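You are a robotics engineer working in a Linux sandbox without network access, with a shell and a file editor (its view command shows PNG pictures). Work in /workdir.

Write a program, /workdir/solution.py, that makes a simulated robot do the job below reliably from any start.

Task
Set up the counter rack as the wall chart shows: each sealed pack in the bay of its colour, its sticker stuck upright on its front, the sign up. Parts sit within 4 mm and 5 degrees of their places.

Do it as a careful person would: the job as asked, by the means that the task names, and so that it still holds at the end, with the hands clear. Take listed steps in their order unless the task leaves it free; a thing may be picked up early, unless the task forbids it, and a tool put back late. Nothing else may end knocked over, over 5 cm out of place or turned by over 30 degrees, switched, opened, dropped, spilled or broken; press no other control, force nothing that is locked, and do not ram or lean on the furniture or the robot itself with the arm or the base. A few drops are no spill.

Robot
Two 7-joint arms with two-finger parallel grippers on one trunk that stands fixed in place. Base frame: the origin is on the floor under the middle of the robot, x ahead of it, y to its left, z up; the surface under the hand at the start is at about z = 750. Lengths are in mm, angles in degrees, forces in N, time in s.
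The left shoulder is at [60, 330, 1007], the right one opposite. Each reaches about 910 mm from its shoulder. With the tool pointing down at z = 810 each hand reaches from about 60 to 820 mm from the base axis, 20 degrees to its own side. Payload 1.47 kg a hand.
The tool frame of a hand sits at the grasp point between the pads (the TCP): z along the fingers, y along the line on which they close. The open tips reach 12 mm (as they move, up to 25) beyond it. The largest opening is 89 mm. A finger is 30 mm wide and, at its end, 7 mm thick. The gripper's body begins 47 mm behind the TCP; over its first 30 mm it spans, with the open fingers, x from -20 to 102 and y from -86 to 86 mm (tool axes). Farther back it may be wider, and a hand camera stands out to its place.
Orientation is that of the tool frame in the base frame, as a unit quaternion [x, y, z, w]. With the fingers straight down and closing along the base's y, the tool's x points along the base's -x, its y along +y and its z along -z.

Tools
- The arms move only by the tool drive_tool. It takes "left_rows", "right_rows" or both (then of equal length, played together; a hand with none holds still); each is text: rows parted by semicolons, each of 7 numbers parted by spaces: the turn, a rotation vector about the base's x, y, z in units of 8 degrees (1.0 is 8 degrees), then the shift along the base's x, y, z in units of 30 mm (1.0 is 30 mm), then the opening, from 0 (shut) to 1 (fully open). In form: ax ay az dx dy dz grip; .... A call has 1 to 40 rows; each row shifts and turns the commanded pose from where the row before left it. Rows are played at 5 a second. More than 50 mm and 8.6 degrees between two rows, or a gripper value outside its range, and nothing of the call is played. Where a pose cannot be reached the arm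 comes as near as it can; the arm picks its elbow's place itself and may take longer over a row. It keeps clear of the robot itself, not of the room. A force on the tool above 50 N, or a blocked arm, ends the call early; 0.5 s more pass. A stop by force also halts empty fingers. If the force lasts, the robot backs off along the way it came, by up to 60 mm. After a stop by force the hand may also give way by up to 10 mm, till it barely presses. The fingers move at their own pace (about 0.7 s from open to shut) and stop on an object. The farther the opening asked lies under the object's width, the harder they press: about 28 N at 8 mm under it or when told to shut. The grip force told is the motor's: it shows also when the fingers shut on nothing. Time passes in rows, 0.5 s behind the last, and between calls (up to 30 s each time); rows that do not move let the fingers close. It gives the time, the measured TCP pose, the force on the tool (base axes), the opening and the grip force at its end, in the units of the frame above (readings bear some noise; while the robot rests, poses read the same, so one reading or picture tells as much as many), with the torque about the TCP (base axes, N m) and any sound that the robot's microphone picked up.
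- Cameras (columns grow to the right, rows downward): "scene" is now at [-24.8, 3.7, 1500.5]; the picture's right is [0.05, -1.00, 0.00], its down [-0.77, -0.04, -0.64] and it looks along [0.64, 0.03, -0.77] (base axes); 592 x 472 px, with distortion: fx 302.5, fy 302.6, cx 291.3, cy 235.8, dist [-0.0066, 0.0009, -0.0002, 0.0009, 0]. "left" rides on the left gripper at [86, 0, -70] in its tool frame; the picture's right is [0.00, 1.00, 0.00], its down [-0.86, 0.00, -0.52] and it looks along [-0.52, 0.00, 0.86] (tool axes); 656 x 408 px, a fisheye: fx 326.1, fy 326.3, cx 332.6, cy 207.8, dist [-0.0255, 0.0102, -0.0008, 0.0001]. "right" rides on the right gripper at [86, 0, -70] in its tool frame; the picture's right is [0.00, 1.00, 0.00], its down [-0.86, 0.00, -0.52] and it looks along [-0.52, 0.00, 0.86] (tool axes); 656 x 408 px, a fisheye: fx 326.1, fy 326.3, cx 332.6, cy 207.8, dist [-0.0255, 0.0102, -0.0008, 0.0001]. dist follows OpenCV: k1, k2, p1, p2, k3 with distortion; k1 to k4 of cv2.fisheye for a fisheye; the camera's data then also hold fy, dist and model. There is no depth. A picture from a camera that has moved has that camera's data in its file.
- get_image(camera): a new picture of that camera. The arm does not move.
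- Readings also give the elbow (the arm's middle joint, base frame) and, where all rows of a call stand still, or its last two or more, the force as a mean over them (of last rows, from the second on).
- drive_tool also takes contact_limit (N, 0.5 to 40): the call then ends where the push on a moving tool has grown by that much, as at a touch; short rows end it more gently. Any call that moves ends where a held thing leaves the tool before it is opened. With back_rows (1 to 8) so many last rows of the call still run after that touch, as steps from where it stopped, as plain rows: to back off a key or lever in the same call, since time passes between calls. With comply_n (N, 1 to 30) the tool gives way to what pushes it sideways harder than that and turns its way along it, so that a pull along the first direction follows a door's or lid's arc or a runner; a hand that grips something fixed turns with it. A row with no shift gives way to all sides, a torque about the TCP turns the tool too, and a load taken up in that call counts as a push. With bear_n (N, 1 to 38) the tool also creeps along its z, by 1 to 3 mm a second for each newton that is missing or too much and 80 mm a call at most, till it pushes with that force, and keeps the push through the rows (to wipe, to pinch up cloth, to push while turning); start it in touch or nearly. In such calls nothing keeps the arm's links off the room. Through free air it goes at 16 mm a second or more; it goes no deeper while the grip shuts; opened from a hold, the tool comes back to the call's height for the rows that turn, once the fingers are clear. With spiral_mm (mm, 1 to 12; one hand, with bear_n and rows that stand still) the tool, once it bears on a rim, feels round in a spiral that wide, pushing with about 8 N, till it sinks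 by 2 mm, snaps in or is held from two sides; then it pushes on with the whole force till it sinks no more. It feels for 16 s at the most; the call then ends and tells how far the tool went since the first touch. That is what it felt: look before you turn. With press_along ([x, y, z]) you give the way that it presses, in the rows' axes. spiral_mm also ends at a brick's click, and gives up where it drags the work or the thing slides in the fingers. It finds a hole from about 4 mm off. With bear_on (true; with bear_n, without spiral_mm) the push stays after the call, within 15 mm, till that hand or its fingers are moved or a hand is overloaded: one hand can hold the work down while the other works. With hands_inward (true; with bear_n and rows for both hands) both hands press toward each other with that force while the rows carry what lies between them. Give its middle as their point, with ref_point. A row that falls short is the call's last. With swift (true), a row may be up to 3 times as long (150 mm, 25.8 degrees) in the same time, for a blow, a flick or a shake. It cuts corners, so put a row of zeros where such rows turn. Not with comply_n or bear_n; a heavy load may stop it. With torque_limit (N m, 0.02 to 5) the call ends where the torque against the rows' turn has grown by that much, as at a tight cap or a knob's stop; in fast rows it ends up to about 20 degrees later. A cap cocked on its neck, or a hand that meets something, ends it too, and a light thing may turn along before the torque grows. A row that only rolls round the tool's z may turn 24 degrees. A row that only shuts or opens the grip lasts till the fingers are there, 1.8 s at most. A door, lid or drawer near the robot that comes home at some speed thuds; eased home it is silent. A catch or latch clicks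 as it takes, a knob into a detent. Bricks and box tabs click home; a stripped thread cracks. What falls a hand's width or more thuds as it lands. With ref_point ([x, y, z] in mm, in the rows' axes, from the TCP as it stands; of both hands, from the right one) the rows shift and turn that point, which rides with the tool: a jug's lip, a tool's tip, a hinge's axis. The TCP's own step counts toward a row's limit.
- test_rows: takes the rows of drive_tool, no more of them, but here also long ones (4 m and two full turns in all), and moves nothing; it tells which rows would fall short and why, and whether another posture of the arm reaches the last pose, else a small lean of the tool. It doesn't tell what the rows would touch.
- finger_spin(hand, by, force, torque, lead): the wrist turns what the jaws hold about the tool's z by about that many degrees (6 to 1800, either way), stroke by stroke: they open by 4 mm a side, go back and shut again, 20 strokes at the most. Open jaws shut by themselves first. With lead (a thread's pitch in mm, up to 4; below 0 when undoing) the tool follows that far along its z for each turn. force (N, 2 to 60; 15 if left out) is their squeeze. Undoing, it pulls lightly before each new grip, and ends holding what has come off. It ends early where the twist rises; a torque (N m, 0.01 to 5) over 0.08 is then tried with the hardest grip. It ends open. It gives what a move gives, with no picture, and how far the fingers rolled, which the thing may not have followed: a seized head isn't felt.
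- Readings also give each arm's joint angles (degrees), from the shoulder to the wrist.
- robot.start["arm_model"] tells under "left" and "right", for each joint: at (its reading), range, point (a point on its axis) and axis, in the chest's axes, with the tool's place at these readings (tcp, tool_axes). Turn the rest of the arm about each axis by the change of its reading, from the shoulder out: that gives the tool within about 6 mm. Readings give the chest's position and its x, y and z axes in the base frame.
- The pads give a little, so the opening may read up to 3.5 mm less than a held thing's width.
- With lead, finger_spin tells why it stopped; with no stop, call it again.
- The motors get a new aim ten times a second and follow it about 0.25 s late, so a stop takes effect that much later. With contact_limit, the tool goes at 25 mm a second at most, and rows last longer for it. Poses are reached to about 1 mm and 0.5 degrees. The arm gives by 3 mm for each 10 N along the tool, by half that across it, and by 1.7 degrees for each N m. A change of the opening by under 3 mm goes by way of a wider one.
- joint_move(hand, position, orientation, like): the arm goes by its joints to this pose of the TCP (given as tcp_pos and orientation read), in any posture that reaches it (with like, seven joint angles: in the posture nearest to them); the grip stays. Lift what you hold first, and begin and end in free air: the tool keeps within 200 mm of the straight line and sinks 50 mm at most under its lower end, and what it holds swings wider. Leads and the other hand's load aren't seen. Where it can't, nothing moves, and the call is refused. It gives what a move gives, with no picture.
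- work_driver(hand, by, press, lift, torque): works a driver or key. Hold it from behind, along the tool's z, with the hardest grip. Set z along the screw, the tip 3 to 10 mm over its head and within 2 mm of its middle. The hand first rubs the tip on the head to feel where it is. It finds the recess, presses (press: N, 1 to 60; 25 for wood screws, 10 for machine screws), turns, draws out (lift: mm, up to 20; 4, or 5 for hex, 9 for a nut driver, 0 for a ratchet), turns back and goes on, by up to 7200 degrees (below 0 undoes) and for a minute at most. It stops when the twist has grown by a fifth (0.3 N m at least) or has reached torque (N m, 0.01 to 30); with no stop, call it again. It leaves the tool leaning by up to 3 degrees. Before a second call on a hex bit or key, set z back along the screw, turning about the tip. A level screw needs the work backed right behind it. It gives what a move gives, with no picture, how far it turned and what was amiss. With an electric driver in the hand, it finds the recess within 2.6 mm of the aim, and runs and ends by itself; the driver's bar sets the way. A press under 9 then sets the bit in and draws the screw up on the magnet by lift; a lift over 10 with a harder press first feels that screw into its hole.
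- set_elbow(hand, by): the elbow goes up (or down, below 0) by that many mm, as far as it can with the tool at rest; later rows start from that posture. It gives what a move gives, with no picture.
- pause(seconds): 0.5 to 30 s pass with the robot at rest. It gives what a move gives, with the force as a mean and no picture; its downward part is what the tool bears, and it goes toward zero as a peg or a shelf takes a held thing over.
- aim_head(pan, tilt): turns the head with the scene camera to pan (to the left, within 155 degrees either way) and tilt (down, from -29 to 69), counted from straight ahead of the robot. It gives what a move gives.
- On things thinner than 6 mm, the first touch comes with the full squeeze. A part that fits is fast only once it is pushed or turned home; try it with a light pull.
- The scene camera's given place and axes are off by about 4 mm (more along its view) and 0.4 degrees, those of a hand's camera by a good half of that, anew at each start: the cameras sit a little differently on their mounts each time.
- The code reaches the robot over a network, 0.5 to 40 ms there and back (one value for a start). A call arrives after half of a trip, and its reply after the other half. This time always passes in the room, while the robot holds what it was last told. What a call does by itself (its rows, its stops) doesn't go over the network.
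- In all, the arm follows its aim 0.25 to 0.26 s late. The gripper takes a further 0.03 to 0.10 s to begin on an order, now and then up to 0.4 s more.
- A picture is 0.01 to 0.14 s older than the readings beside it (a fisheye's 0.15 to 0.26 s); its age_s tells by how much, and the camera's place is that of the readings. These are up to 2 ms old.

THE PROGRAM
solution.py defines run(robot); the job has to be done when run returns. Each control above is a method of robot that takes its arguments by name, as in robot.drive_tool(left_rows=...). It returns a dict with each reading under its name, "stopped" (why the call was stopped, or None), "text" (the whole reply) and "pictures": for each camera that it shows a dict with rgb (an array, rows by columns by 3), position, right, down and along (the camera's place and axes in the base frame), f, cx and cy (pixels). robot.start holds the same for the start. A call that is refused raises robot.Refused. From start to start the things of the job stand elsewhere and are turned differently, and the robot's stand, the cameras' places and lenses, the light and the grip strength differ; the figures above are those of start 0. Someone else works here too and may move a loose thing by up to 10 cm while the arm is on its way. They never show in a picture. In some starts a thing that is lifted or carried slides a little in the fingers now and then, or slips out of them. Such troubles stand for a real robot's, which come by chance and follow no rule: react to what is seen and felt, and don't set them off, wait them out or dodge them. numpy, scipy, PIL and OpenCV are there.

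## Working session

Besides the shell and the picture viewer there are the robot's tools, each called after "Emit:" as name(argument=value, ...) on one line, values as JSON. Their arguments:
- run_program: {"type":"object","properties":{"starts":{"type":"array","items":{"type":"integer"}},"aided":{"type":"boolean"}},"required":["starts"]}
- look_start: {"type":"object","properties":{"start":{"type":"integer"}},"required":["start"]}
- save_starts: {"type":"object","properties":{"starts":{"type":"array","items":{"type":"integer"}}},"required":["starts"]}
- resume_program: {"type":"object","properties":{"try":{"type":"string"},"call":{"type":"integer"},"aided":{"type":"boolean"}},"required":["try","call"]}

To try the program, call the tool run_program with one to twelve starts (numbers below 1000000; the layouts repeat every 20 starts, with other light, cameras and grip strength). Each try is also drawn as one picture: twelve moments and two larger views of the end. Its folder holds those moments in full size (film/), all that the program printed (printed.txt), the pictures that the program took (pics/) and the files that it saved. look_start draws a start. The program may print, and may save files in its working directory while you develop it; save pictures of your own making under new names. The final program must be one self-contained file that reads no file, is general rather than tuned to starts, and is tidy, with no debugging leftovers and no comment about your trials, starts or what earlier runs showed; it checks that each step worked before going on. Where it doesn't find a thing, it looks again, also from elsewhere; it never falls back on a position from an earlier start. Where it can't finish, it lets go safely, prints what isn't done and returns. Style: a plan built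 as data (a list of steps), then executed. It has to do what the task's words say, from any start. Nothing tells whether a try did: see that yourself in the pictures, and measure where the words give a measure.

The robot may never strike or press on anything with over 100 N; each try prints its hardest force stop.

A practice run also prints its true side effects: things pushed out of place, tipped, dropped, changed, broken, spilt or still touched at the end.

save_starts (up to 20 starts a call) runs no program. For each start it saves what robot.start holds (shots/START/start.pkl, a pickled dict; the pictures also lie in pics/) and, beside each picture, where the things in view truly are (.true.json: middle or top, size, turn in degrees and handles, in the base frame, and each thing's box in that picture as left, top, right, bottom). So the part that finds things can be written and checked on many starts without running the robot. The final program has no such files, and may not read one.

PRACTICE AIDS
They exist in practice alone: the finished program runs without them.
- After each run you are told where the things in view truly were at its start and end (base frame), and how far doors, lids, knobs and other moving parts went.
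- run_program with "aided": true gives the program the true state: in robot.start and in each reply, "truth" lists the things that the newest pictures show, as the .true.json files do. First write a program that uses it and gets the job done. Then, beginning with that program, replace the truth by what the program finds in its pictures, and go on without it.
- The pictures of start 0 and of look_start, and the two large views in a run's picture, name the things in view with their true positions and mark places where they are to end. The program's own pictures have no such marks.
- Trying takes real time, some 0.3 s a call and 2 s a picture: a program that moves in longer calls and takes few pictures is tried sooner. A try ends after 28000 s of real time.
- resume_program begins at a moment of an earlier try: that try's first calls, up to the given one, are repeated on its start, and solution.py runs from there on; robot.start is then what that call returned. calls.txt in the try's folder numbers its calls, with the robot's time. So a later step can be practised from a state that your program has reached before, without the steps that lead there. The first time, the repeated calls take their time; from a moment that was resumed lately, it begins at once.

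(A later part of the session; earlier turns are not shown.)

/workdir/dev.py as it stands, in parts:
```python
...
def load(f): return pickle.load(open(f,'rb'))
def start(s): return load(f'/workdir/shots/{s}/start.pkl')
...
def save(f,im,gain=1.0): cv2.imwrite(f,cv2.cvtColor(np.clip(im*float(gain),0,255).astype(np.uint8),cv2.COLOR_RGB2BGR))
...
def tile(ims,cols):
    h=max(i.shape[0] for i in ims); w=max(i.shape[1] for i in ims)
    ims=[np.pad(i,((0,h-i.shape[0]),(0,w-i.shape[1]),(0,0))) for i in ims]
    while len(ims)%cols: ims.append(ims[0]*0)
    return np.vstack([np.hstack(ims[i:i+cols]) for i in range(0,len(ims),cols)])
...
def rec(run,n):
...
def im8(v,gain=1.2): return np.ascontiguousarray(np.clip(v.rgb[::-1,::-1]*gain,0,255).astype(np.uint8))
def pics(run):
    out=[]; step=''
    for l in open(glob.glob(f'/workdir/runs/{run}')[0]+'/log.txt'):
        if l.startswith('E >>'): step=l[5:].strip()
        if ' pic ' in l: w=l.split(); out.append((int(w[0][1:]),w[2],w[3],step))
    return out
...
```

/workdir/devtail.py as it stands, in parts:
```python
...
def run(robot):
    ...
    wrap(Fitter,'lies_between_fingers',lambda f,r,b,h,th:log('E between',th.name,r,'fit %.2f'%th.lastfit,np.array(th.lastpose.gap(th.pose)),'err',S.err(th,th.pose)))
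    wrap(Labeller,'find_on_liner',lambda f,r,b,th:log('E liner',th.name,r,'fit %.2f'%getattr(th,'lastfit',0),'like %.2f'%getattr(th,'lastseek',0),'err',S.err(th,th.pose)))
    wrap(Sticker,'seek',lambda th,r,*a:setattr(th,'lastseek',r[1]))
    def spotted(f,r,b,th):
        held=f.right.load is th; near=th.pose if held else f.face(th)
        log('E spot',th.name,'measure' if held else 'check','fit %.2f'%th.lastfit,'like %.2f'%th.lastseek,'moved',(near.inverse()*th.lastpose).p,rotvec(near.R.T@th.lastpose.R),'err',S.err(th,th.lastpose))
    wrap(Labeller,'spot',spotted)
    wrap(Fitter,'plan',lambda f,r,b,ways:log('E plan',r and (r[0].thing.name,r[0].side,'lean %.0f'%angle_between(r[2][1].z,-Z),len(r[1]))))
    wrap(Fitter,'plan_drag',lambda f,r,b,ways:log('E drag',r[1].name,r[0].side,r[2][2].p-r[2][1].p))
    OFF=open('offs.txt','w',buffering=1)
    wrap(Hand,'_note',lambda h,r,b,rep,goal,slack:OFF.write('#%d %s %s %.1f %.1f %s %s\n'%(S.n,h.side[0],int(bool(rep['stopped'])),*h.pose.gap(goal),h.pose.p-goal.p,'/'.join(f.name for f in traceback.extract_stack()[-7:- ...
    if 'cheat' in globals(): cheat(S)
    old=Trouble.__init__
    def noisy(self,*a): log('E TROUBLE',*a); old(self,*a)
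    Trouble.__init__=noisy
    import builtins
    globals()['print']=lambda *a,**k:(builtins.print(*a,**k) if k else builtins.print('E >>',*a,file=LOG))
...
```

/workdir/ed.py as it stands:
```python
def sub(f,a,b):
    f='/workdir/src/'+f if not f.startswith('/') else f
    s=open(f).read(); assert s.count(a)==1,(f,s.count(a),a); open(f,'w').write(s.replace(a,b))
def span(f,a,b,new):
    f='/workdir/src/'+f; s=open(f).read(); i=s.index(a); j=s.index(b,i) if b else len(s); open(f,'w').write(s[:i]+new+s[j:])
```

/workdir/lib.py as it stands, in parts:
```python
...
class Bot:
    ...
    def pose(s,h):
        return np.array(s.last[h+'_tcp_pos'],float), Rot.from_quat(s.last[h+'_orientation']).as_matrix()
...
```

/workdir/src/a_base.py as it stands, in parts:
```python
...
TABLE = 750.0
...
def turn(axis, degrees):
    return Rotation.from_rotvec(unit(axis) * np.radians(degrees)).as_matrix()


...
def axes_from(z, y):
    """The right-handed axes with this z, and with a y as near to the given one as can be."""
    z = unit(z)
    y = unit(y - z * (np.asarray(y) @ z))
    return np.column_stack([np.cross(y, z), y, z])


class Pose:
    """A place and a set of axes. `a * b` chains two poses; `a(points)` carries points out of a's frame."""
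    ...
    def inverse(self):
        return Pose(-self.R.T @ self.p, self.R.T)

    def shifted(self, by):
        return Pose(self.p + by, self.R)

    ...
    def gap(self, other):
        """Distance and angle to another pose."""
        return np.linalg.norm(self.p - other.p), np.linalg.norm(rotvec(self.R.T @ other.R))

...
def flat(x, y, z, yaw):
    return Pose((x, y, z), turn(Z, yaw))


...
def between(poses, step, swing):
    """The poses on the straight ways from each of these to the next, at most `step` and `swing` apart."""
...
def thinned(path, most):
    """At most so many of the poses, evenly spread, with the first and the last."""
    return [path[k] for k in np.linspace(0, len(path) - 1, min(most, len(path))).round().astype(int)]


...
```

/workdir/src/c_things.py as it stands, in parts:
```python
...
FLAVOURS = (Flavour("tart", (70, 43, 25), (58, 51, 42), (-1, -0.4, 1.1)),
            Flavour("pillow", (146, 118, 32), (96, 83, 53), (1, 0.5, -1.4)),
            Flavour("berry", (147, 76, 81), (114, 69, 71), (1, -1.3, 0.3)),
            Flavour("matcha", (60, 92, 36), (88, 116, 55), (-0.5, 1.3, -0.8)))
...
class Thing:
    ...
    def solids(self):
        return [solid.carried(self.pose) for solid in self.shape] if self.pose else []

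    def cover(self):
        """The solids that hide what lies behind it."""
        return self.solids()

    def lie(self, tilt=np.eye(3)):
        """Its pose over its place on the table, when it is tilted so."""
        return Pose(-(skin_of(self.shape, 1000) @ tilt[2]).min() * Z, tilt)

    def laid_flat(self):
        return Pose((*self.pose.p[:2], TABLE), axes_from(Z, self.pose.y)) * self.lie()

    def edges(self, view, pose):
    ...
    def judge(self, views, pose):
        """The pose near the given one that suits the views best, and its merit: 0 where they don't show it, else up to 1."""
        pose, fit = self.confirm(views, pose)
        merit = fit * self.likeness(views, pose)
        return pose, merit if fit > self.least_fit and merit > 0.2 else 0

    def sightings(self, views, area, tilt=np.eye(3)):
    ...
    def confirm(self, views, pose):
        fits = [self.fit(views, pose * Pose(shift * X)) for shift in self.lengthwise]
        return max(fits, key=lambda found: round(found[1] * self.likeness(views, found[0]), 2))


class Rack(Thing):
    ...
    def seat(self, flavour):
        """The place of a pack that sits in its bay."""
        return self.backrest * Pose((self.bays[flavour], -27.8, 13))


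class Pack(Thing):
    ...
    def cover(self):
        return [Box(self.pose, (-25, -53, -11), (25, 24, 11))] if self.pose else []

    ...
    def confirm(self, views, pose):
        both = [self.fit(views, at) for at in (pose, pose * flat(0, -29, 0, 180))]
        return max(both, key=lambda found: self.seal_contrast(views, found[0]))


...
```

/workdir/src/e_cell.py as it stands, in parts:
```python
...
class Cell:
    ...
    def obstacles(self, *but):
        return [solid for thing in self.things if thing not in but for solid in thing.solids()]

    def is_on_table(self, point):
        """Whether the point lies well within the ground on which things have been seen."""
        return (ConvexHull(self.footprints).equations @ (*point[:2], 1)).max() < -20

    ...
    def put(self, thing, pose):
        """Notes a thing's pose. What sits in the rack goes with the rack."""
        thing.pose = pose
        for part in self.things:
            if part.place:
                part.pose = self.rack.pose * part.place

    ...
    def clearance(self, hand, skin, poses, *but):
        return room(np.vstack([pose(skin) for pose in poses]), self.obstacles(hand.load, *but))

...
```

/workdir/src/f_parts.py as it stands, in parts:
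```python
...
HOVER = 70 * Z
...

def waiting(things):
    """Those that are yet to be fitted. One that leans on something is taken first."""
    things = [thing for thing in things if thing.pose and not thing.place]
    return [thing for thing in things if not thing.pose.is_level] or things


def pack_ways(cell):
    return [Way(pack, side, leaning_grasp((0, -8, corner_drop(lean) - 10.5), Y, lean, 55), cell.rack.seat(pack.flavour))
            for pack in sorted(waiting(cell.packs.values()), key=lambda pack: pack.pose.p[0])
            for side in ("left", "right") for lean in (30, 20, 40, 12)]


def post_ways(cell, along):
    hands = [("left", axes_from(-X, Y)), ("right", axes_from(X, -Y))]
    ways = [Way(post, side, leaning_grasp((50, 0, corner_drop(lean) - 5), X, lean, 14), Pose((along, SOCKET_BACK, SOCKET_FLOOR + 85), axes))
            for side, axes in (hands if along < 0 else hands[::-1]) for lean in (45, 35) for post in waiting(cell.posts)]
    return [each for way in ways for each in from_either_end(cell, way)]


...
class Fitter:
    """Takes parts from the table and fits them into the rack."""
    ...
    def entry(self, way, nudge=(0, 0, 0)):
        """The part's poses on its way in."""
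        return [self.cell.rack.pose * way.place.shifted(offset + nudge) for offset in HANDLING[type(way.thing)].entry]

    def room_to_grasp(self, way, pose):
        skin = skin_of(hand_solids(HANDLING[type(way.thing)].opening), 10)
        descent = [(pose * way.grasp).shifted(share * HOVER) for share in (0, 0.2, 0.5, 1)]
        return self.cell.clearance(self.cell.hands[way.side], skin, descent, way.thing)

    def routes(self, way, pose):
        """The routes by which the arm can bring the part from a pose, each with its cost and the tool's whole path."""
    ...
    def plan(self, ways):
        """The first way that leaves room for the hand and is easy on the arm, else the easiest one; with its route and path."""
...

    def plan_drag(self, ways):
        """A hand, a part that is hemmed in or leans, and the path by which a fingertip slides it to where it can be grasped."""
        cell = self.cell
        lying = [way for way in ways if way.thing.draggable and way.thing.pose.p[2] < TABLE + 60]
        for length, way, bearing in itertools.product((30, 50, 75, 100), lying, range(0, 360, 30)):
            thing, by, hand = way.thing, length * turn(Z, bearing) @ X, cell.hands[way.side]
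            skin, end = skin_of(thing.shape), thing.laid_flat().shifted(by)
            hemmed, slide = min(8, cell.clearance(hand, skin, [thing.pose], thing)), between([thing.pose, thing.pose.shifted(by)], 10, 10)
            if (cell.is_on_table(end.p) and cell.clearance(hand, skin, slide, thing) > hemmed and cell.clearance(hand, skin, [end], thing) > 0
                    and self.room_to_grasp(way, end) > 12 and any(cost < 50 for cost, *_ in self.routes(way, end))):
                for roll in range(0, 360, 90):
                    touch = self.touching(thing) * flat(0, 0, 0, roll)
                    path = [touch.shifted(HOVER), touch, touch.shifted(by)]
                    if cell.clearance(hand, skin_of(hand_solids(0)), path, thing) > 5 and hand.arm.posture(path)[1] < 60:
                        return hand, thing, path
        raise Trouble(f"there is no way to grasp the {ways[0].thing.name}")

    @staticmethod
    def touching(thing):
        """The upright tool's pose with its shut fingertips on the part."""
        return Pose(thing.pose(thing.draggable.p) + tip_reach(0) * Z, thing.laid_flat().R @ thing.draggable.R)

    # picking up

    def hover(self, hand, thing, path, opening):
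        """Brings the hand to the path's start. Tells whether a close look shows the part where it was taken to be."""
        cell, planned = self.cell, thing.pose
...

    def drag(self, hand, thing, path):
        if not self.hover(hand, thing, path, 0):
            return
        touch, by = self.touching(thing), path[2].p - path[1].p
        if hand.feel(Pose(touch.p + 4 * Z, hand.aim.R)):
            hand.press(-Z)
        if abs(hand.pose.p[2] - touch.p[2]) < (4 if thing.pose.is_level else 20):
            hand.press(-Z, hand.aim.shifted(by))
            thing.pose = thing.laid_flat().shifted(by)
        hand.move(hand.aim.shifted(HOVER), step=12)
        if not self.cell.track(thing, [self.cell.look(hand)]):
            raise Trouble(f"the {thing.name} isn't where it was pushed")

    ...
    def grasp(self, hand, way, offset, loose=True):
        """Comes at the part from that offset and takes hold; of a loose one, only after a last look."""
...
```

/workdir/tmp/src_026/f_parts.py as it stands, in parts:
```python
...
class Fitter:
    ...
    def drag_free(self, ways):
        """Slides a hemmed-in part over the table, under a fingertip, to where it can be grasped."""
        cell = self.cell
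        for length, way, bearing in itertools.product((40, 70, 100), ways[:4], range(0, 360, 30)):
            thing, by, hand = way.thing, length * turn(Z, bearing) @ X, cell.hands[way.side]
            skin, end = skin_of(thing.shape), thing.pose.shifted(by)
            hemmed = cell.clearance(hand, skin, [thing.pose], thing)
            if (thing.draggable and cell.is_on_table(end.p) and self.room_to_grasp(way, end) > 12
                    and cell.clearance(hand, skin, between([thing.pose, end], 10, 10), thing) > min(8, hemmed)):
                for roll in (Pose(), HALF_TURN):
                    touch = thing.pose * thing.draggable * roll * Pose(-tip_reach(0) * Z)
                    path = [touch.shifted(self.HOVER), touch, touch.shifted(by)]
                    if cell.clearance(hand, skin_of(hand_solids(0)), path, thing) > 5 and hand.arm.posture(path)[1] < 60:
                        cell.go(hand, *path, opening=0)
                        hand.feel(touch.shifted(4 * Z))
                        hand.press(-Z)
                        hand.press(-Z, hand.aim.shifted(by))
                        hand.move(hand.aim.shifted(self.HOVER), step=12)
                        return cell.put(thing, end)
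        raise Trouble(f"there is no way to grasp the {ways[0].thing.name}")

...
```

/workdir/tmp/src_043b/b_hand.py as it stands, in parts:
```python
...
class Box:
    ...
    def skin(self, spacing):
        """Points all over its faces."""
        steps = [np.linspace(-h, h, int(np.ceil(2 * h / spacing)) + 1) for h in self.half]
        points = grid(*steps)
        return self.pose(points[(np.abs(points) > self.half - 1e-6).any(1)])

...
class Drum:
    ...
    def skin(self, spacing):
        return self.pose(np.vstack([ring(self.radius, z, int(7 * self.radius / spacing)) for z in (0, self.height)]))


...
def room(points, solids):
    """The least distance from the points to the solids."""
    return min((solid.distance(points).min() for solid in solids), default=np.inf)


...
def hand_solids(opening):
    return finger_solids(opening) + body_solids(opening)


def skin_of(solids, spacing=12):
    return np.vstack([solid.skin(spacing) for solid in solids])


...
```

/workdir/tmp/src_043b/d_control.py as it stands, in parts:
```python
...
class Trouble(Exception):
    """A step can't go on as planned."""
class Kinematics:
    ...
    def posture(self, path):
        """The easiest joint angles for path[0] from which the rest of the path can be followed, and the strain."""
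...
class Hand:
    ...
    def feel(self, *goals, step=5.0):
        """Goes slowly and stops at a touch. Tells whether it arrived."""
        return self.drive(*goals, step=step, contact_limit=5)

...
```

```bash
cd /workdir && cat > tmp/cellof.py <<'E'
exec(open('/workdir/dev.py').read())
class FakeRobot:
    Refused=RuntimeError
    def __init__(s,st): s.start=st
def cell_of(run,n):
    p,t,rd,c,st=load(glob.glob(f'/workdir/runs/{run}')[0]+'/%03d.pkl'%n)
    S=int(run.split('start')[1]); s0=start(S%20)
    cell=Cell(FakeRobot(s0)); cell.hands['left'].readings.update(rd)
    for h in cell.hands.values(): h.aim=h.pose
    for th,(name,po,pl) in zip(cell.things+list(cell.stickers.values()),st['things']):
        th.pose=po and Pose(*po); th.place=pl and Pose(*pl)
    cell.rack.bays=dict(zip(FLAVOURS,(-120,-40,40,120)))
    cell.footprints=skin_of(cell.obstacles(cell.bowl),100)[:,:2]
    return cell
def plan_img(cell,extra=(),k=1.0):
    im=np.full((int(650*k),int(1200*k),3),255,np.uint8)
    f=lambda P:np.round(np.c_[600-P[:,1],900-P[:,0]]*k).astype(np.int32)
    for th in cell.things:
        for s in th.solids(): cv2.polylines(im,[cv2.convexHull(f(s.skin(30)))],True,(0,0,0),1)
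    for s in extra: cv2.polylines(im,[cv2.convexHull(f(s.skin(30)))],True,(255,0,0),1)
    return im
E
cat > tmp/g1.py <<'E'
exec(open('tmp/cellof.py').read())
ims=[]
for s in (6,9,12,3):
    P=pics(f'047_start{s}'); ns=[p[0] for p in P if p[1]=='l'][-2:]
    if s==3: ns=[[p[0] for p in P if p[1]=='l'][-2],[p[0] for p in P if p[1]=='r'][-1]]
    for n in ns: ims.append(im8(rec(f'047_start{s}',n)))
save('tmp/o.png',tile(ims,2))
E
./py tmp/g1.py
```

```text
(no output)
```

View /workdir/tmp/o.png

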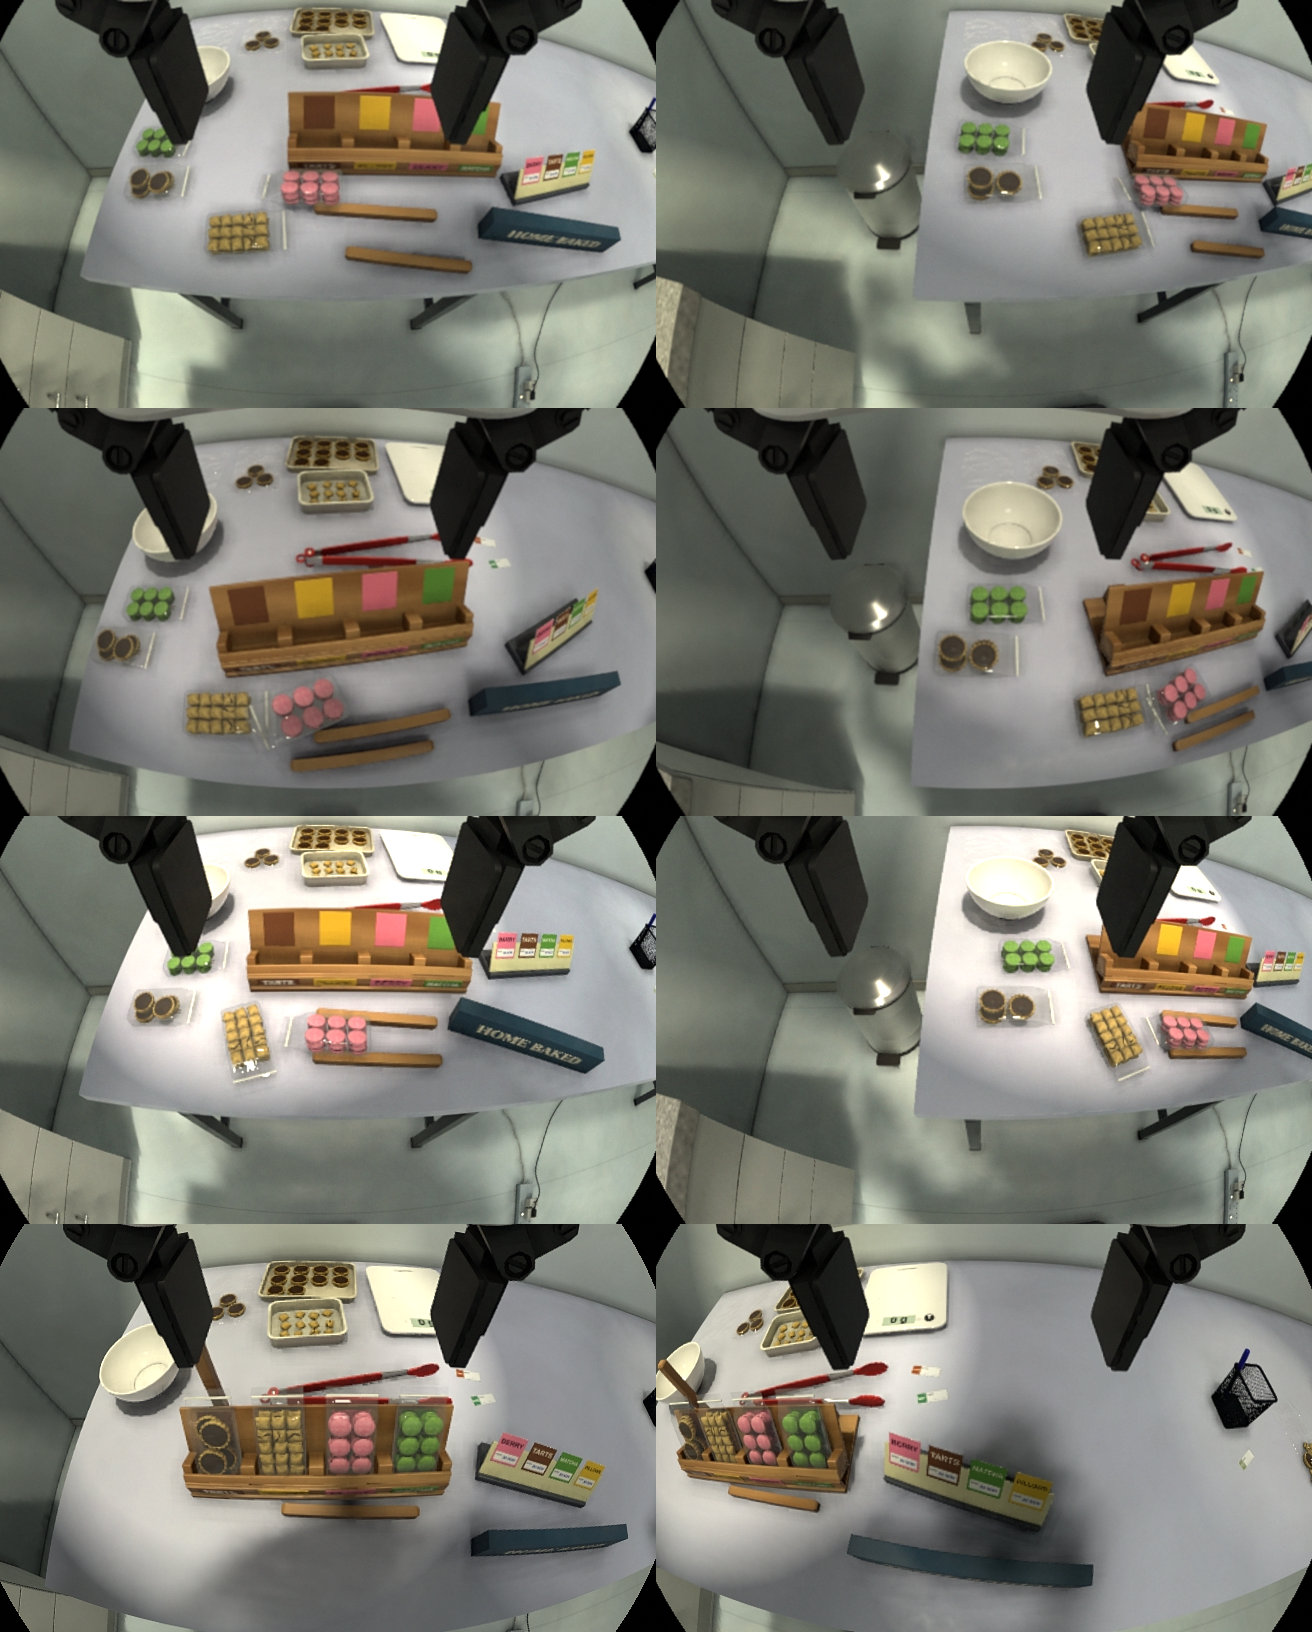

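```bash
cd /workdir && cat > tmp/g2.py <<'E'
exec(open('tmp/cellof.py').read())
for s in (6,9,12,3):
    run=f'047_start{s}'; P=pics(run); cell=cell_of(run,P[-1][0]); f=Fitter(cell)
    ways=post_ways(cell,120) if s==3 else pack_ways(cell)
    print('==',s,len(ways),ways[0].thing.name,ways[0].thing.pose.p,ways[0].thing.pose.z)
    for w in ways:
        pick=w.thing.pose*w.grasp
        print('  ',w.side,'room %.1f'%f.room_to_grasp(w,w.thing.pose),'posture %.0f'%cell.hands[w.side].arm.posture([pick.shifted(HOVER),pick])[1],[round(c) for c,*_ in f.routes(w,w.thing.pose)])
    thing=ways[0].thing; hand=cell.hands['left']; skin=skin_of(thing.shape)
    print('hemmed',cell.clearance(hand,skin,[thing.pose],thing))
    for length in (30,50,75,100):
      for bearing in range(0,360,30):
        by=length*turn(Z,bearing)@X; end=thing.laid_flat().shifted(by)
        a=cell.clearance(hand,skin,between([thing.pose,thing.pose.shifted(by)],10,10),thing); b=cell.clearance(hand,skin,[end],thing)
        if b>-2 and a>-8: print('   ',length,bearing,cell.is_on_table(end.p),'slide %.1f end %.1f'%(a,b),'grasp',max(round(f.room_to_grasp(w,end)) for w in ways))
E
./py tmp/g2.py
```

```text
== 6 8 berry pack [594.97  61.23 769.85] [ 0.36 -0.01  0.93]
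   left room -12.2 posture 0 []
   left room -11.8 posture 0 []
   left room -12.0 posture 0 []
   left room -12.3 posture 0 []
   right room -12.2 posture inf []
   right room -11.8 posture inf []
   right room -12.0 posture inf []
   right room -12.3 posture inf []
hemmed -0.8515129309944331
    50 90 True slide -1.0 end 3.6 grasp -8
    75 90 True slide -1.0 end 3.5 grasp -6
    100 60 True slide -6.0 end 11.0 grasp 39
    100 90 True slide -1.0 end 4.3 grasp -3
== 9 8 berry pack [438.85  58.62 771.65] [ 0.   -0.14  0.99]
   left room 2.5 posture 4 []
   left room 2.2 posture 1 []
   left room 3.2 posture 4 []
   left room -0.4 posture 0 []
   right room 2.5 posture 1 []
   right room 2.2 posture 0 []
   right room 3.2 posture 1 []
   right room -0.4 posture 0 []
hemmed -5.568425898540227
    30 300 True slide -4.1 end -0.0 grasp -5
== 12 8 berry pack [550.21  28.96 768.22] [ 0.33 -0.01  0.94]
   left room -7.5 posture 0 []
   left room -6.1 posture 0 []
   left room -9.3 posture 0 []
   left room -5.2 posture 0 []
   right room -7.5 posture inf []
   right room -6.1 posture inf []
   right room -9.3 posture inf []
   right room -5.2 posture 21 []
hemmed -1.0046636241146683
    50 180 True slide -5.6 end -1.7 grasp 4
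    75 180 False slide -6.2 end 2.8 grasp 0
    75 210 False slide -5.1 end -1.1 grasp -5
    100 180 False slide -5.6 end 7.6 grasp 20
    100 210 False slide -6.3 end 19.6 grasp 4
== 3 8 post [458.43  -4.59 757.8 ] [-0. -0.  1.]
   right room -13.2 posture 19 []
   right room -11.9 posture 1 []
   right room -12.8 posture 1 []
   right room -10.7 posture 1 []
   left room -11.9 posture 14 []
   left room -13.2 posture 1 []
   left room -10.7 posture 1 []
   left room -12.8 posture 1 []
hemmed 6.3148232576399295
    30 90 True slide 5.8 end 5.8 grasp -12
    30 120 False slide 11.2 end 20.8 grasp -2
    30 150 False slide 14.9 end 32.0 grasp 3
    30 180 False slide 16.3 end 36.3 grasp 4
    30 210 False slide 15.1 end 32.6 grasp 2
    30 240 True slide 11.5 end 21.8 grasp -1
    30 270 True slide 6.5 end 6.9 grasp -7
    50 90 False slide 5.4 end 5.4 grasp -8
    50 120 False slide 11.2 end 30.5 grasp 3
    50 150 False slide 14.9 end 49.2 grasp 15
    50 180 False slide 16.3 end 56.3 grasp 13
    50 210 False slide 15.1 end 44.7 grasp 13
    50 240 False slide 11.5 end 29.0 grasp 4
    50 270 True slide 6.5 end 7.2 grasp -3
    75 90 False slide 4.9 end 4.9 grasp -12
    75 120 False slide 10.9 end 42.6 grasp 9
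    75 150 False slide 14.3 end 70.6 grasp 33
    75 180 False slide 15.7 end 68.3 grasp 34
    75 210 False slide 14.5 end 30.9 grasp 25
    75 240 False slide 5.7 end 5.7 grasp 3
    75 270 True slide 6.5 end 7.7 grasp -4
    100 90 False slide 4.5 end 4.5 grasp -12
    100 120 False slide 11.2 end 54.7 grasp 20
    100 150 False slide 14.9 end 92.0 grasp 47
    100 180 False slide 16.3 end 74.7 grasp 53
    100 210 False slide 15.1 end 25.0 grasp 43
    100 270 True slide 6.5 end 8.2 grasp -4
```

```bash
cd /workdir && for d in runs/0[2-4]*_start*; do if [ -f $d/log.txt ]; then grep -q "E DROP" $d/log.txt && continue; n=$(grep -c "" $d/log.txt); l=$(grep "^E >>.*: " $d/log.txt | grep -i "left the\|leaves\|slipp\|slid\|out of the" | head -2 | cut -c1-150); else l=$(grep -i "left the\|slipp\|slid" $d/printed.txt 2>/dev/null| head -2| cut -c1-150); fi; [ -n "$l" ] && echo "$d $l"; done; ls -d runs/0[2-4]*_start* | wc -l; for r in $(ls -d runs/0[2-4]*_start* | cut -c6-8 | uniq); do echo -n "$r:$(ls -d runs/${r}_* | wc -l) "; done
```

```text
runs/027_start49 E >> seat the second pack: the left hand didn't arrive (stopped in row 10 (left hand): the held thing left the tool; the commanded pose is now the mea
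runs/028_start51 E >> stand the left post: the left hand didn't arrive (stopped in row 13 (left hand): the held thing left the tool; the commanded pose is now the meas
runs/030_start46 E >> seat the last pack: the left hand didn't arrive (stopped in row 15 (left hand): the held thing left the tool; the commanded pose is now the measu
runs/030_start76 E >> stand the right post: the right hand didn't arrive (stopped in row 11 (right hand): the held thing left the tool; the commanded pose is now the m
runs/031_start81 E >> stand the left post: the left hand didn't arrive (stopped in row 9 (left hand): the held thing left the tool; the commanded pose is now the measu
E >> put up the sign: the right hand didn't arrive (stopped in row 10 (right hand): the held thing left the tool; the commanded pose is now the measur
runs/031_start85 E >> put up the sign: the right hand didn't arrive (stopped in row 9 (right hand): the held thing left the tool; the commanded pose is now the measure
runs/031_start88 E >> stand the left post: the left hand didn't arrive (stopped in row 9 (left hand): the held thing left the tool; the commanded pose is now the measu
runs/033_start104 stand the left post: the left hand didn't arrive (stopped in row 11 (left hand): the held thing left the tool; the commanded pose is now the measured 
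runs/033_start105 seat the second pack: the left hand didn't arrive (stopped in row 10 (left hand): the held thing left the tool; the commanded pose is now the measured
seat the second pack: the left hand didn't arrive (stopped in row 11 (left hand): the held thing left the tool; the commanded pose is now the measured
runs/037_start111 E >> seat the third pack: the left hand didn't arrive (stopped in row 7 (left hand): the held thing left the tool; the commanded pose is now the measu
runs/039_start127 E >> stand the left post: the left hand didn't arrive (stopped in row 12 (left hand): the held thing left the tool; the commanded pose is now the meas
runs/040_start130 E >> seat the second pack: the left hand didn't arrive (stopped in row 9 (left hand): the held thing left the tool; the commanded pose is now the meas
runs/040_start135 E >> put up the sign: the right hand didn't arrive (stopped in row 9 (right hand): the held thing left the tool; the commanded pose is now the measure
runs/043_start154 stand the left post: the left hand didn't arrive (stopped in row 9 (left hand): the held thing left the tool; the commanded pose is now the measured o
runs/043_start155 put up the sign: the right hand didn't arrive (stopped in row 29 (right hand): the held thing left the tool; the commanded pose is now the measured on
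runs/044_start155 stopped in row 29 (right hand): the held thing left the tool; the commanded pose is 
157
020:1 021:1 022:1 023:10 024:2 025:4 026:8 027:4 028:10 029:1 030:10 031:10 032:6 033:10 034:2 035:1 036:1 037:10 038:1 039:10 040:12 041:8 042:10 043:12 044:1 045:1 046:4 047:6 
```

```bash
cd /workdir && cat >> tmp/cellof.py <<'E'
_cell_of=cell_of
def cell_of(run,n):
    P=pics(run); first=[p[0] for p in P if 'survey' not in p[2]][0]
    a=_cell_of(run,first); c=_cell_of(run,n); c.footprints=np.vstack([a.footprints,c.footprints]); return c
E
cat > tmp/g3.py <<'E'
exec(open('tmp/cellof.py').read())
run='047_start3'; P=pics(run); cell=cell_of(run,P[-1][0]); f=Fitter(cell)
ways=post_ways(cell,120); thing=ways[0].thing
print(thing.pose.p,thing.pose.R)
for side in ('left','right'):
  hand=cell.hands[side]
  for roll in range(0,360,90):
    touch=f.touching(thing)*flat(0,0,0,roll); path=[touch.shifted(HOVER),touch,touch.shifted((-75,0,0))]
    print(side,roll,touch.x,cell.clearance(hand,skin_of(hand_solids(0)),path,thing),hand.arm.posture(path)[1])
for by in ((-50,0,0),(-75,0,0),(-65,37,0)):
    end=thing.laid_flat().shifted(by); print(by,cell.is_on_table(end.p),[(round(f.room_to_grasp(w,end)),[round(c) for c,*_ in f.routes(w,end)]) for w in ways])
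print(f.plan_drag(ways))
E
./py tmp/g3.py
```

```text
[458.43  -4.59 757.8 ] [[ 0.04 -1.   -0.  ]
 [ 1.    0.04 -0.  ]
 [ 0.   -0.    1.  ]]
left 0 [-1.    0.04  0.  ] 3.847721984871372 0.1711263993969734
left 90 [0.04 1.   0.  ] -2.713936229842263 0.3077372315750698
left 180 [ 1.   -0.04  0.  ] -4.192510325783304 0.3291337056965784
left 270 [-0.04 -1.    0.  ] -2.713936229842263 0.3230000014290461
right 0 [-1.    0.04  0.  ] 3.847721984871372 0.17525812032606142
right 90 [0.04 1.   0.  ] -2.713936229842263 0.3169677871654565
right 180 [ 1.   -0.04  0.  ] -4.192510325783304 0.359141659171131
right 270 [-0.04 -1.    0.  ] -2.713936229842263 0.3351840609340528
(-50, 0, 0) True [(8, [1, 1]), (-4, []), (12, [1, 1]), (13, [1, 0]), (-4, []), (8, []), (13, [1, 1]), (12, [16])]
(-75, 0, 0) True [(29, [3, 3]), (-4, []), (34, [3, 3]), (13, [1, 1]), (-4, []), (29, [34]), (13, [1, 1]), (34, [21])]
(-65, 37, 0) True [(21, [16, 16]), (17, [1, 1]), (24, [2, 2]), (33, [1, 1]), (17, [2, 2]), (21, []), (33, [1, 1]), (24, [18])]Traceback (most recent call last):
  File "/workdir/tmp/g3.py", line 12, in <module>
    print(f.plan_drag(ways))
          ~~~~~~~~~~~^^^^^^
  File "/workdir/src/f_parts.py", line 143, in plan_drag
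    raise Trouble(f"there is no way to grasp the {ways[0].thing.name}")
Trouble: there is no way to grasp the post
```

```bash
cd /workdir && cat ed.py && cp -r src tmp/src_047 && cat > tmp/e.py <<'E'
from ed import *
span('f_parts.py','def waiting(things):','def pack_ways(cell):','''def waiting(things):
    """Those that are yet to be fitted, from the nearest on, but for any on which another one leans."""
    things = sorted((thing for thing in things if thing.pose and not thing.place), key=lambda thing: thing.pose.p[0])
    leaning = {thing: skin_of(thing.cover()) for thing in things if not thing.pose.is_level}
    return [thing for thing in things
            if all(room(skin, thing.cover()) > 6 for other, skin in leaning.items() if other is not thing)] or things


''')
sub('f_parts.py','''            for pack in sorted(waiting(cell.packs.values()), key=lambda pack: pack.pose.p[0])
            for side in ("left", "right") for lean in (30, 20, 40, 12)]''','''            for pack in waiting(cell.packs.values()) for side in ("left", "right") for lean in (30, 20, 40, 12)]''')
span('f_parts.py','    def plan_drag(self, ways):','    @staticmethod\n    def touching','''    def slides(self, ways):
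        """The shifts that bring a part to where it can be grasped, each with its way. At need, they brush past the posts."""
        cell = self.cell
        lying = [way for way in ways if way.thing.draggable and way.thing.pose.p[2] < TABLE + 60]
        for brushed, length, way, bearing in itertools.product(([], cell.posts), (30, 50, 75, 100, 130), lying, range(0, 360, 30)):
            thing, by = way.thing, length * turn(Z, bearing) @ X
            skin, end, others = skin_of(thing.shape), thing.laid_flat().shifted(by), cell.obstacles(thing, *brushed)
            rooms = [room(thing.pose(skin) + share * by, others) for share in np.linspace(0, 1, length // 10 + 1)]
            if (cell.is_on_table(end.p) and min(rooms[1:]) > min(8, rooms[0]) and room(end(skin), cell.obstacles(thing)) > 0
                    and self.room_to_grasp(way, end) > 12 and any(cost < 50 for cost, *_ in self.routes(way, end))):
                yield way, by

    def plan_drag(self, ways):
        """A hand, a part that is hemmed in or leans, the fingertips' offset on it, and the path by which they slide it free."""
        for way, by in self.slides(ways):
            hand = self.cell.hands[way.side]
            for aside, roll in itertools.product((0, 7, -7), range(0, 360, 90)):
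                offset = flat(0, 0, 0, roll) * Pose(aside * X)
                touch = self.touching(way.thing) * offset
                path = [touch.shifted(HOVER), touch, touch.shifted(by)]
                if self.cell.clearance(hand, skin_of(hand_solids(0)), path, way.thing) > 5 and hand.arm.posture(path)[1] < 60:
                    return hand, way.thing, offset, path
        raise Trouble(f"there is no way to grasp the {ways[0].thing.name}")

''')
sub('f_parts.py','def drag(self, hand, thing, path):','def drag(self, hand, thing, offset, path):')
sub('f_parts.py','touch, by = self.touching(thing), path[2].p','touch, by = self.touching(thing) * offset, path[2].p')
sub('f_parts.py','hand.feel(Pose(touch.p + 4 * Z, hand.aim.R))','hand.feel(touch.shifted(4 * Z))')
sub('c_things.py','''    def laid_flat(self):
        return Pose((*self.pose.p[:2], TABLE), axes_from(Z, self.pose.y)) * self.lie()
''','''    def laid_flat(self, pose):
        return Pose((*pose.p[:2], TABLE), axes_from(Z, pose.y)) * self.lie()
''')
sub('c_things.py','''        pose, fit = self.confirm(views, pose)
        merit =''','''        pose, fit = self.confirm(views, pose)
        if self.fallen and max(pose.gap(self.laid_flat(pose))) < 4.5:
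            pose, fit = self.confirm(views, self.laid_flat(pose))
        merit =''')
E
PYTHONPATH=. python3 tmp/e.py; sed -i 's/thing.laid_flat()/thing.laid_flat(thing.pose)/g' src/f_parts.py; grep -n "laid_flat\|fallen" src/*.py
```

```text
def sub(f,a,b):
    f='/workdir/src/'+f if not f.startswith('/') else f
    s=open(f).read(); assert s.count(a)==1,(f,s.count(a),a); open(f,'w').write(s.replace(a,b))
def span(f,a,b,new):
    f='/workdir/src/'+f; s=open(f).read(); i=s.index(a); j=s.index(b,i) if b else len(s); open(f,'w').write(s[:i]+new+s[j:])
src/c_things.py:121:    tilts = ()  # how it may lean on something once it has fallen
src/c_things.py:122:    pose, place, fallen = None, None, False  # its pose is in the base frame; its place, once it sits there, in the rack's
src/c_things.py:135:    def laid_flat(self, pose):
src/c_things.py:157:        if self.fallen and max(pose.gap(self.laid_flat(pose))) < 4.5:
src/c_things.py:158:            pose, fit = self.confirm(views, self.laid_flat(pose))
src/e_cell.py:68:    def find_fallen(self, thing, views):
src/e_cell.py:69:        """Seeks a part that has fallen. It may lean on something, and the sign may lie on its side."""
src/e_cell.py:77:                        best, guise.pose, guise.fallen = merit, pose, True
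src/e_cell.py:129:        lost = {thing: thing.pose for thing in loose if thing.fallen or not (thing.pose and self.track(thing, views))}
src/e_cell.py:133:        for thing in sorted(lost, key=lambda thing: thing.fallen):
src/e_cell.py:135:            found.append(self.find_fallen(thing, clear) if thing.fallen else self.find(thing, clear, WORK_AREA))
src/f_parts.py:135:            skin, end, others = skin_of(thing.shape), thing.laid_flat(thing.pose).shifted(by), cell.obstacles(thing, *brushed)
src/f_parts.py:156:        return Pose(thing.pose(thing.draggable.p) + tip_reach(0) * Z, thing.laid_flat(thing.pose).R @ thing.draggable.R)
src/f_parts.py:179:            thing.pose = thing.laid_flat(thing.pose).shifted(by)
src/f_parts.py:284:            thing.fallen = True
src/f_parts.py:289:        """Lays the held part back where it was taken from; one that has fallen must be sought anew."""
src/f_parts.py:292:            thing.pose, thing.fallen, hand.load = None, True, None
```

```bash
cd /workdir && cat > tmp/e.py <<'E'
from ed import *
sub('c_things.py','''        return Pose((*pose.p[:2], TABLE), axes_from(Z, pose.y)) * self.lie()
''','''        return flat(*pose.p[:2], TABLE, np.degrees(np.arctan2(pose.x[1] - pose.y[0], pose.x[0] + pose.y[1]))) * self.lie()
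''')
sub('c_things.py','''        pose, fit = self.confirm(views, pose)
        if self.fallen and max(pose.gap(self.laid_flat(pose))) < 4.5:
''','''        leaned, (pose, fit) = not pose.is_level, self.confirm(views, pose)
        if leaned and max(pose.gap(self.laid_flat(pose))) < 4.5:
''')
span('f_parts.py','def waiting(things):','def pack_ways(cell):','''def waiting(things):
    """Those that are yet to be fitted and bear no other one: first any that leans, then the nearest."""
    things = [thing for thing in things if thing.pose and not thing.place]
    things.sort(key=lambda thing: (thing.pose.is_level, thing.pose.p[0]))
    leaning = {thing: skin_of(thing.cover()) for thing in things if not thing.pose.is_level}
    return [thing for thing in things
            if all(room(skin, thing.cover()) > 6 for other, skin in leaning.items() if other is not thing)] or things


''')
E
PYTHONPATH=. python3 tmp/e.py; sed -i "s/r\[2\]\[2\].p-r\[2\]\[1\].p/r[3][2].p-r[3][1].p,r[2].p/" devtail.py
cat > tmp/g4.py <<'E'
exec(open('tmp/cellof.py').read())
import time
for s in (6,9,12,3):
    run=f'047_start{s}'; P=pics(run); cell=cell_of(run,P[-1][0]); f=Fitter(cell); print('==',s)
    for k in range(8):
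        ways=post_ways(cell,120) if s==3 else pack_ways(cell)
        if not ways: break
        t=time.time(); p=f.plan(ways)
        if p: th=p[0].thing; print(' take',th.name,p[0].side,'%.1f'%(time.time()-t)); th.place=p[0].place; cell.put(th,th.pose); continue
        try: h,th,off,path=f.plan_drag(ways)
        except Trouble as e: print(e,'%.1f'%(time.time()-t)); break
        by=path[2].p-path[1].p; print(' drag',th.name,h.side,by,off.p,'%.1f'%(time.time()-t)); th.pose=th.laid_flat(th.pose).shifted(by)
E
./py tmp/g4.py
```

```text
== 6
 take tart pack left 0.5
 drag pillow pack left [-15.    25.98   0.  ] [0. 0. 0.] 1.1
 take pillow pack left 0.7
 drag berry pack left [-25.   43.3   0. ] [0. 0. 0.] 63.7
 take berry pack left 0.1
there is no way to grasp the matcha pack 126.1
== 9
 drag pillow pack left [-25.98  15.     0.  ] [0. 0. 0.] 0.9
 take pillow pack left 0.4
 drag tart pack left [-15.    25.98   0.  ] [0. 0. 0.] 0.9
 take tart pack left 0.4
 drag matcha pack left [-43.3  25.    0. ] [0. 0. 0.] 2.2
 take matcha pack left 0.5
 drag berry pack left [-37.5   64.95   0.  ] [0. 0. 0.] 3.3
 take berry pack left 0.1
== 12
 take tart pack left 0.4
 drag pillow pack left [15.   25.98  0.  ] [0. 0. 0.] 1.3
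 take pillow pack left 0.9
 drag matcha pack left [-43.3  25.    0. ] [0. 0. 0.] 4.2
 take matcha pack left 0.8
 drag berry pack left [ 0. 75.  0.] [0. 0. 0.] 2.7
 take berry pack left 0.1
== 3
 drag post right [-43.3  25.    0. ] [7. 0. 0.] 1.2
 take post right 0.1
```

```bash
cd /workdir && cat > tmp/g5.py <<'E'
exec(open('tmp/cellof.py').read())
import time
run='047_start6'; P=pics(run); cell=cell_of(run,P[-1][0]); f=Fitter(cell)
for th in cell.things: print(th.name,th.pose and th.pose.p,th.pose and th.pose.y)
save('tmp/o.png',plan_img(cell))
for fl in FLAVOURS[:3]: th=cell.packs[fl]; th.place=cell.rack.seat(fl); cell.put(th,th.pose)
ways=pack_ways(cell)
for w in ways:
    pick=w.thing.pose*w.grasp
    print('  ',w.side,'room %.1f'%f.room_to_grasp(w,w.thing.pose),'posture %.0f'%cell.hands[w.side].arm.posture([pick.shifted(HOVER),pick])[1],[round(c) for c,*_ in f.routes(w,w.thing.pose)])
for by in((-50,0,0),(-100,0,0)):
  for w in ways[:4]:
    end=w.thing.pose.shifted(by); pick=end*w.grasp; arm=cell.hands[w.side].arm
    print(by,cell.is_on_table(end.p),'room %.1f'%f.room_to_grasp(w,end),'posture %.0f'%arm.posture([pick.shifted(HOVER),pick])[1],'entry',arm.posture([p*w.grasp for p in f.entry(w)])[1],[round(c) for c,*_ in f.routes(w,end)])
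E
./py tmp/g5.py
```

```text
rack [686.85 -84.09 750.  ] [1. 0. 0.]
sign [ 515.   -321.73  776.  ] [-0.99  0.15  0.  ]
sticker stand [ 620.24 -359.5   750.  ] [0.98 0.18 0.  ]
bowl [820.45 268.32 750.  ] [0. 1. 0.]
tart pack [608.17 280.16 763.  ] [ 0.03 -1.    0.  ]
pillow pack [529.19 125.02 763.  ] [ 0.1 -1.   0. ]
berry pack [594.97  61.23 769.85] [-0.01  1.    0.01]
matcha pack [690.69 295.2  763.  ] [-0.09 -1.    0.  ]
post [564.45 -42.66 757.  ] [-1.    0.08  0.  ]
post [493.18 -82.75 757.  ] [-0.99  0.16  0.  ]
   left room -11.2 posture 0 []
   left room -10.4 posture 0 []
   left room -13.3 posture 0 []
   left room -9.0 posture 0 []
   right room -11.2 posture inf []
   right room -10.4 posture inf []
   right room -13.3 posture inf []
   right room -9.0 posture inf []
(-50, 0, 0) True room 26.0 posture 1 entry inf []
(-50, 0, 0) True room 25.3 posture 0 entry 21.652102827280903 []
(-50, 0, 0) True room 26.8 posture 1 entry inf []
(-50, 0, 0) True room 25.1 posture 0 entry 4.820752868512303 []
(-100, 0, 0) True room 75.3 posture 1 entry inf []
(-100, 0, 0) True room 74.9 posture 1 entry 21.652102827280903 []
(-100, 0, 0) True room 76.4 posture 1 entry inf []
(-100, 0, 0) True room 74.7 posture 0 entry 4.820752868512303 []
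```

```bash
cd /workdir && grep -n "recog rack\|find rack\|DROP\|STOP" runs/047_start6/log.txt | head -12 | cut -c1-200; cat >> tmp/g5.py <<'E'
w=ways[3]; end=w.thing.pose.shifted((-50,0,0)); arm=cell.hands['left'].arm
for w in (ways[1],ways[3]):
  pick,entry=end*w.grasp,[p*w.grasp for p in f.entry(w)]
  skin = np.vstack([skin_of(hand_solids(56), 25), w.grasp.inverse()(skin_of(w.thing.shape))])
  for route in cell.routes(skin,pick,entry[0],w.thing):
    path=[pick.shifted(HOVER), pick, *thinned(route, 2 + len(route) // 2), *entry]
    print(len(route),arm.posture(path)[1],[round(min(999,arm.posture([p])[1])) for p in path],route[-1].p,entry[0].p)
E
./py tmp/g5.py | tail -8
```

```text
11:E find rack True [671. -27.] err [ 1.2 -0.   0. ] y-0.1 t0/0
12:E recog rack True fit 0.90 like 0.84 moved [0.6 0. ] err [ 0.6 -0.   0. ] y-0.1 t0/0
34:E DROP berry pack 30 [608.  68. 881.]
48:E recog rack False fit 0.18 like 0.43 moved [0. 0.] err [-56.4 -19.1   0. ] y-3.1 t0/0
49:E find rack True [686. -84.] err [-0.4 -0.6  0. ] y0.3 t0/0
50:E recog rack True fit 0.88 like 0.78 moved [0. 0.] err [-0.4 -0.6  0. ] y0.3 t0/0
75:E recog rack True fit 0.90 like 0.82 moved [0.5 0. ] err [ 0.1 -0.3  0. ] y0.2 t0/0
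76:E recog rack True fit 0.90 like 0.82 moved [0. 0.] err [ 0.1 -0.3  0. ] y0.2 t0/0
99:E recog rack True fit 0.92 like 0.88 moved [0.3 0. ] err [ 0.1 -0.7  0. ] y0.3 t0/0
100:E recog rack True fit 0.92 like 0.88 moved [0. 0.] err [ 0.1 -0.7  0. ] y0.3 t0/0
124:E recog rack True fit 0.91 like 0.81 moved [0.3 0.1] err [-0.2 -0.6  0. ] y0.3 t0/0
125:E recog rack True fit 0.91 like 0.81 moved [0. 0.] err [-0.2 -0.6  0. ] y0.3 t0/0
33 inf [0, 0, 0, 0, 0, 0, 0, 0, 0, 0, 3, 3, 3, 3, 1, 0, 0, 0, 2, 24, 16, 22, 8] [ 678.9  -204.12  935.66] [ 678.9  -204.12  874.18]
37 inf [0, 0, 0, 0, 0, 0, 0, 0, 0, 0, 2, 999, 999, 999, 999, 999, 999, 999, 999, 999, 999, 20, 16, 22, 8] [ 678.9  -204.12  923.85] [ 678.9  -204.12  874.18]
39 inf [0, 0, 0, 0, 0, 0, 0, 0, 0, 0, 2, 2, 6, 3, 4, 0, 0, 0, 0, 0, 0, 0, 20, 16, 22, 8] [ 678.9  -204.12  917.85] [ 678.9  -204.12  874.18]
39 inf [0, 0, 0, 0, 0, 0, 0, 0, 0, 0, 0, 0, 0, 0, 0, 27, 999, 999, 999, 999, 999, 31, 18, 16, 22, 8] [ 678.9  -204.12  908.81] [ 678.9  -204.12  874.18]
37 inf [0, 0, 0, 0, 0, 0, 0, 0, 0, 0, 0, 1, 3, 4, 3, 0, 0, 0, 0, 0, 0, 4, 3, 5, 2] [ 678.46 -204.13  932.99] [ 678.46 -204.13  871.06]
37 inf [0, 0, 0, 0, 0, 0, 0, 0, 0, 0, 999, 999, 999, 999, 999, 999, 999, 999, 999, 999, 36, 3, 3, 5, 2] [ 678.46 -204.13  921.11] [ 678.46 -204.13  871.06]
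39 inf [0, 0, 0, 0, 0, 0, 0, 0, 0, 0, 1, 3, 4, 3, 2, 1, 1, 0, 0, 0, 0, 0, 3, 3, 5, 2] [ 678.46 -204.13  914.95] [ 678.46 -204.13  871.06]
39 inf [0, 0, 0, 0, 0, 0, 0, 0, 0, 0, 0, 0, 0, 0, 22, 999, 999, 999, 999, 999, 26, 6, 3, 3, 5, 2] [ 678.46 -204.13  905.85] [ 678.46 -204.13  871.06]
```

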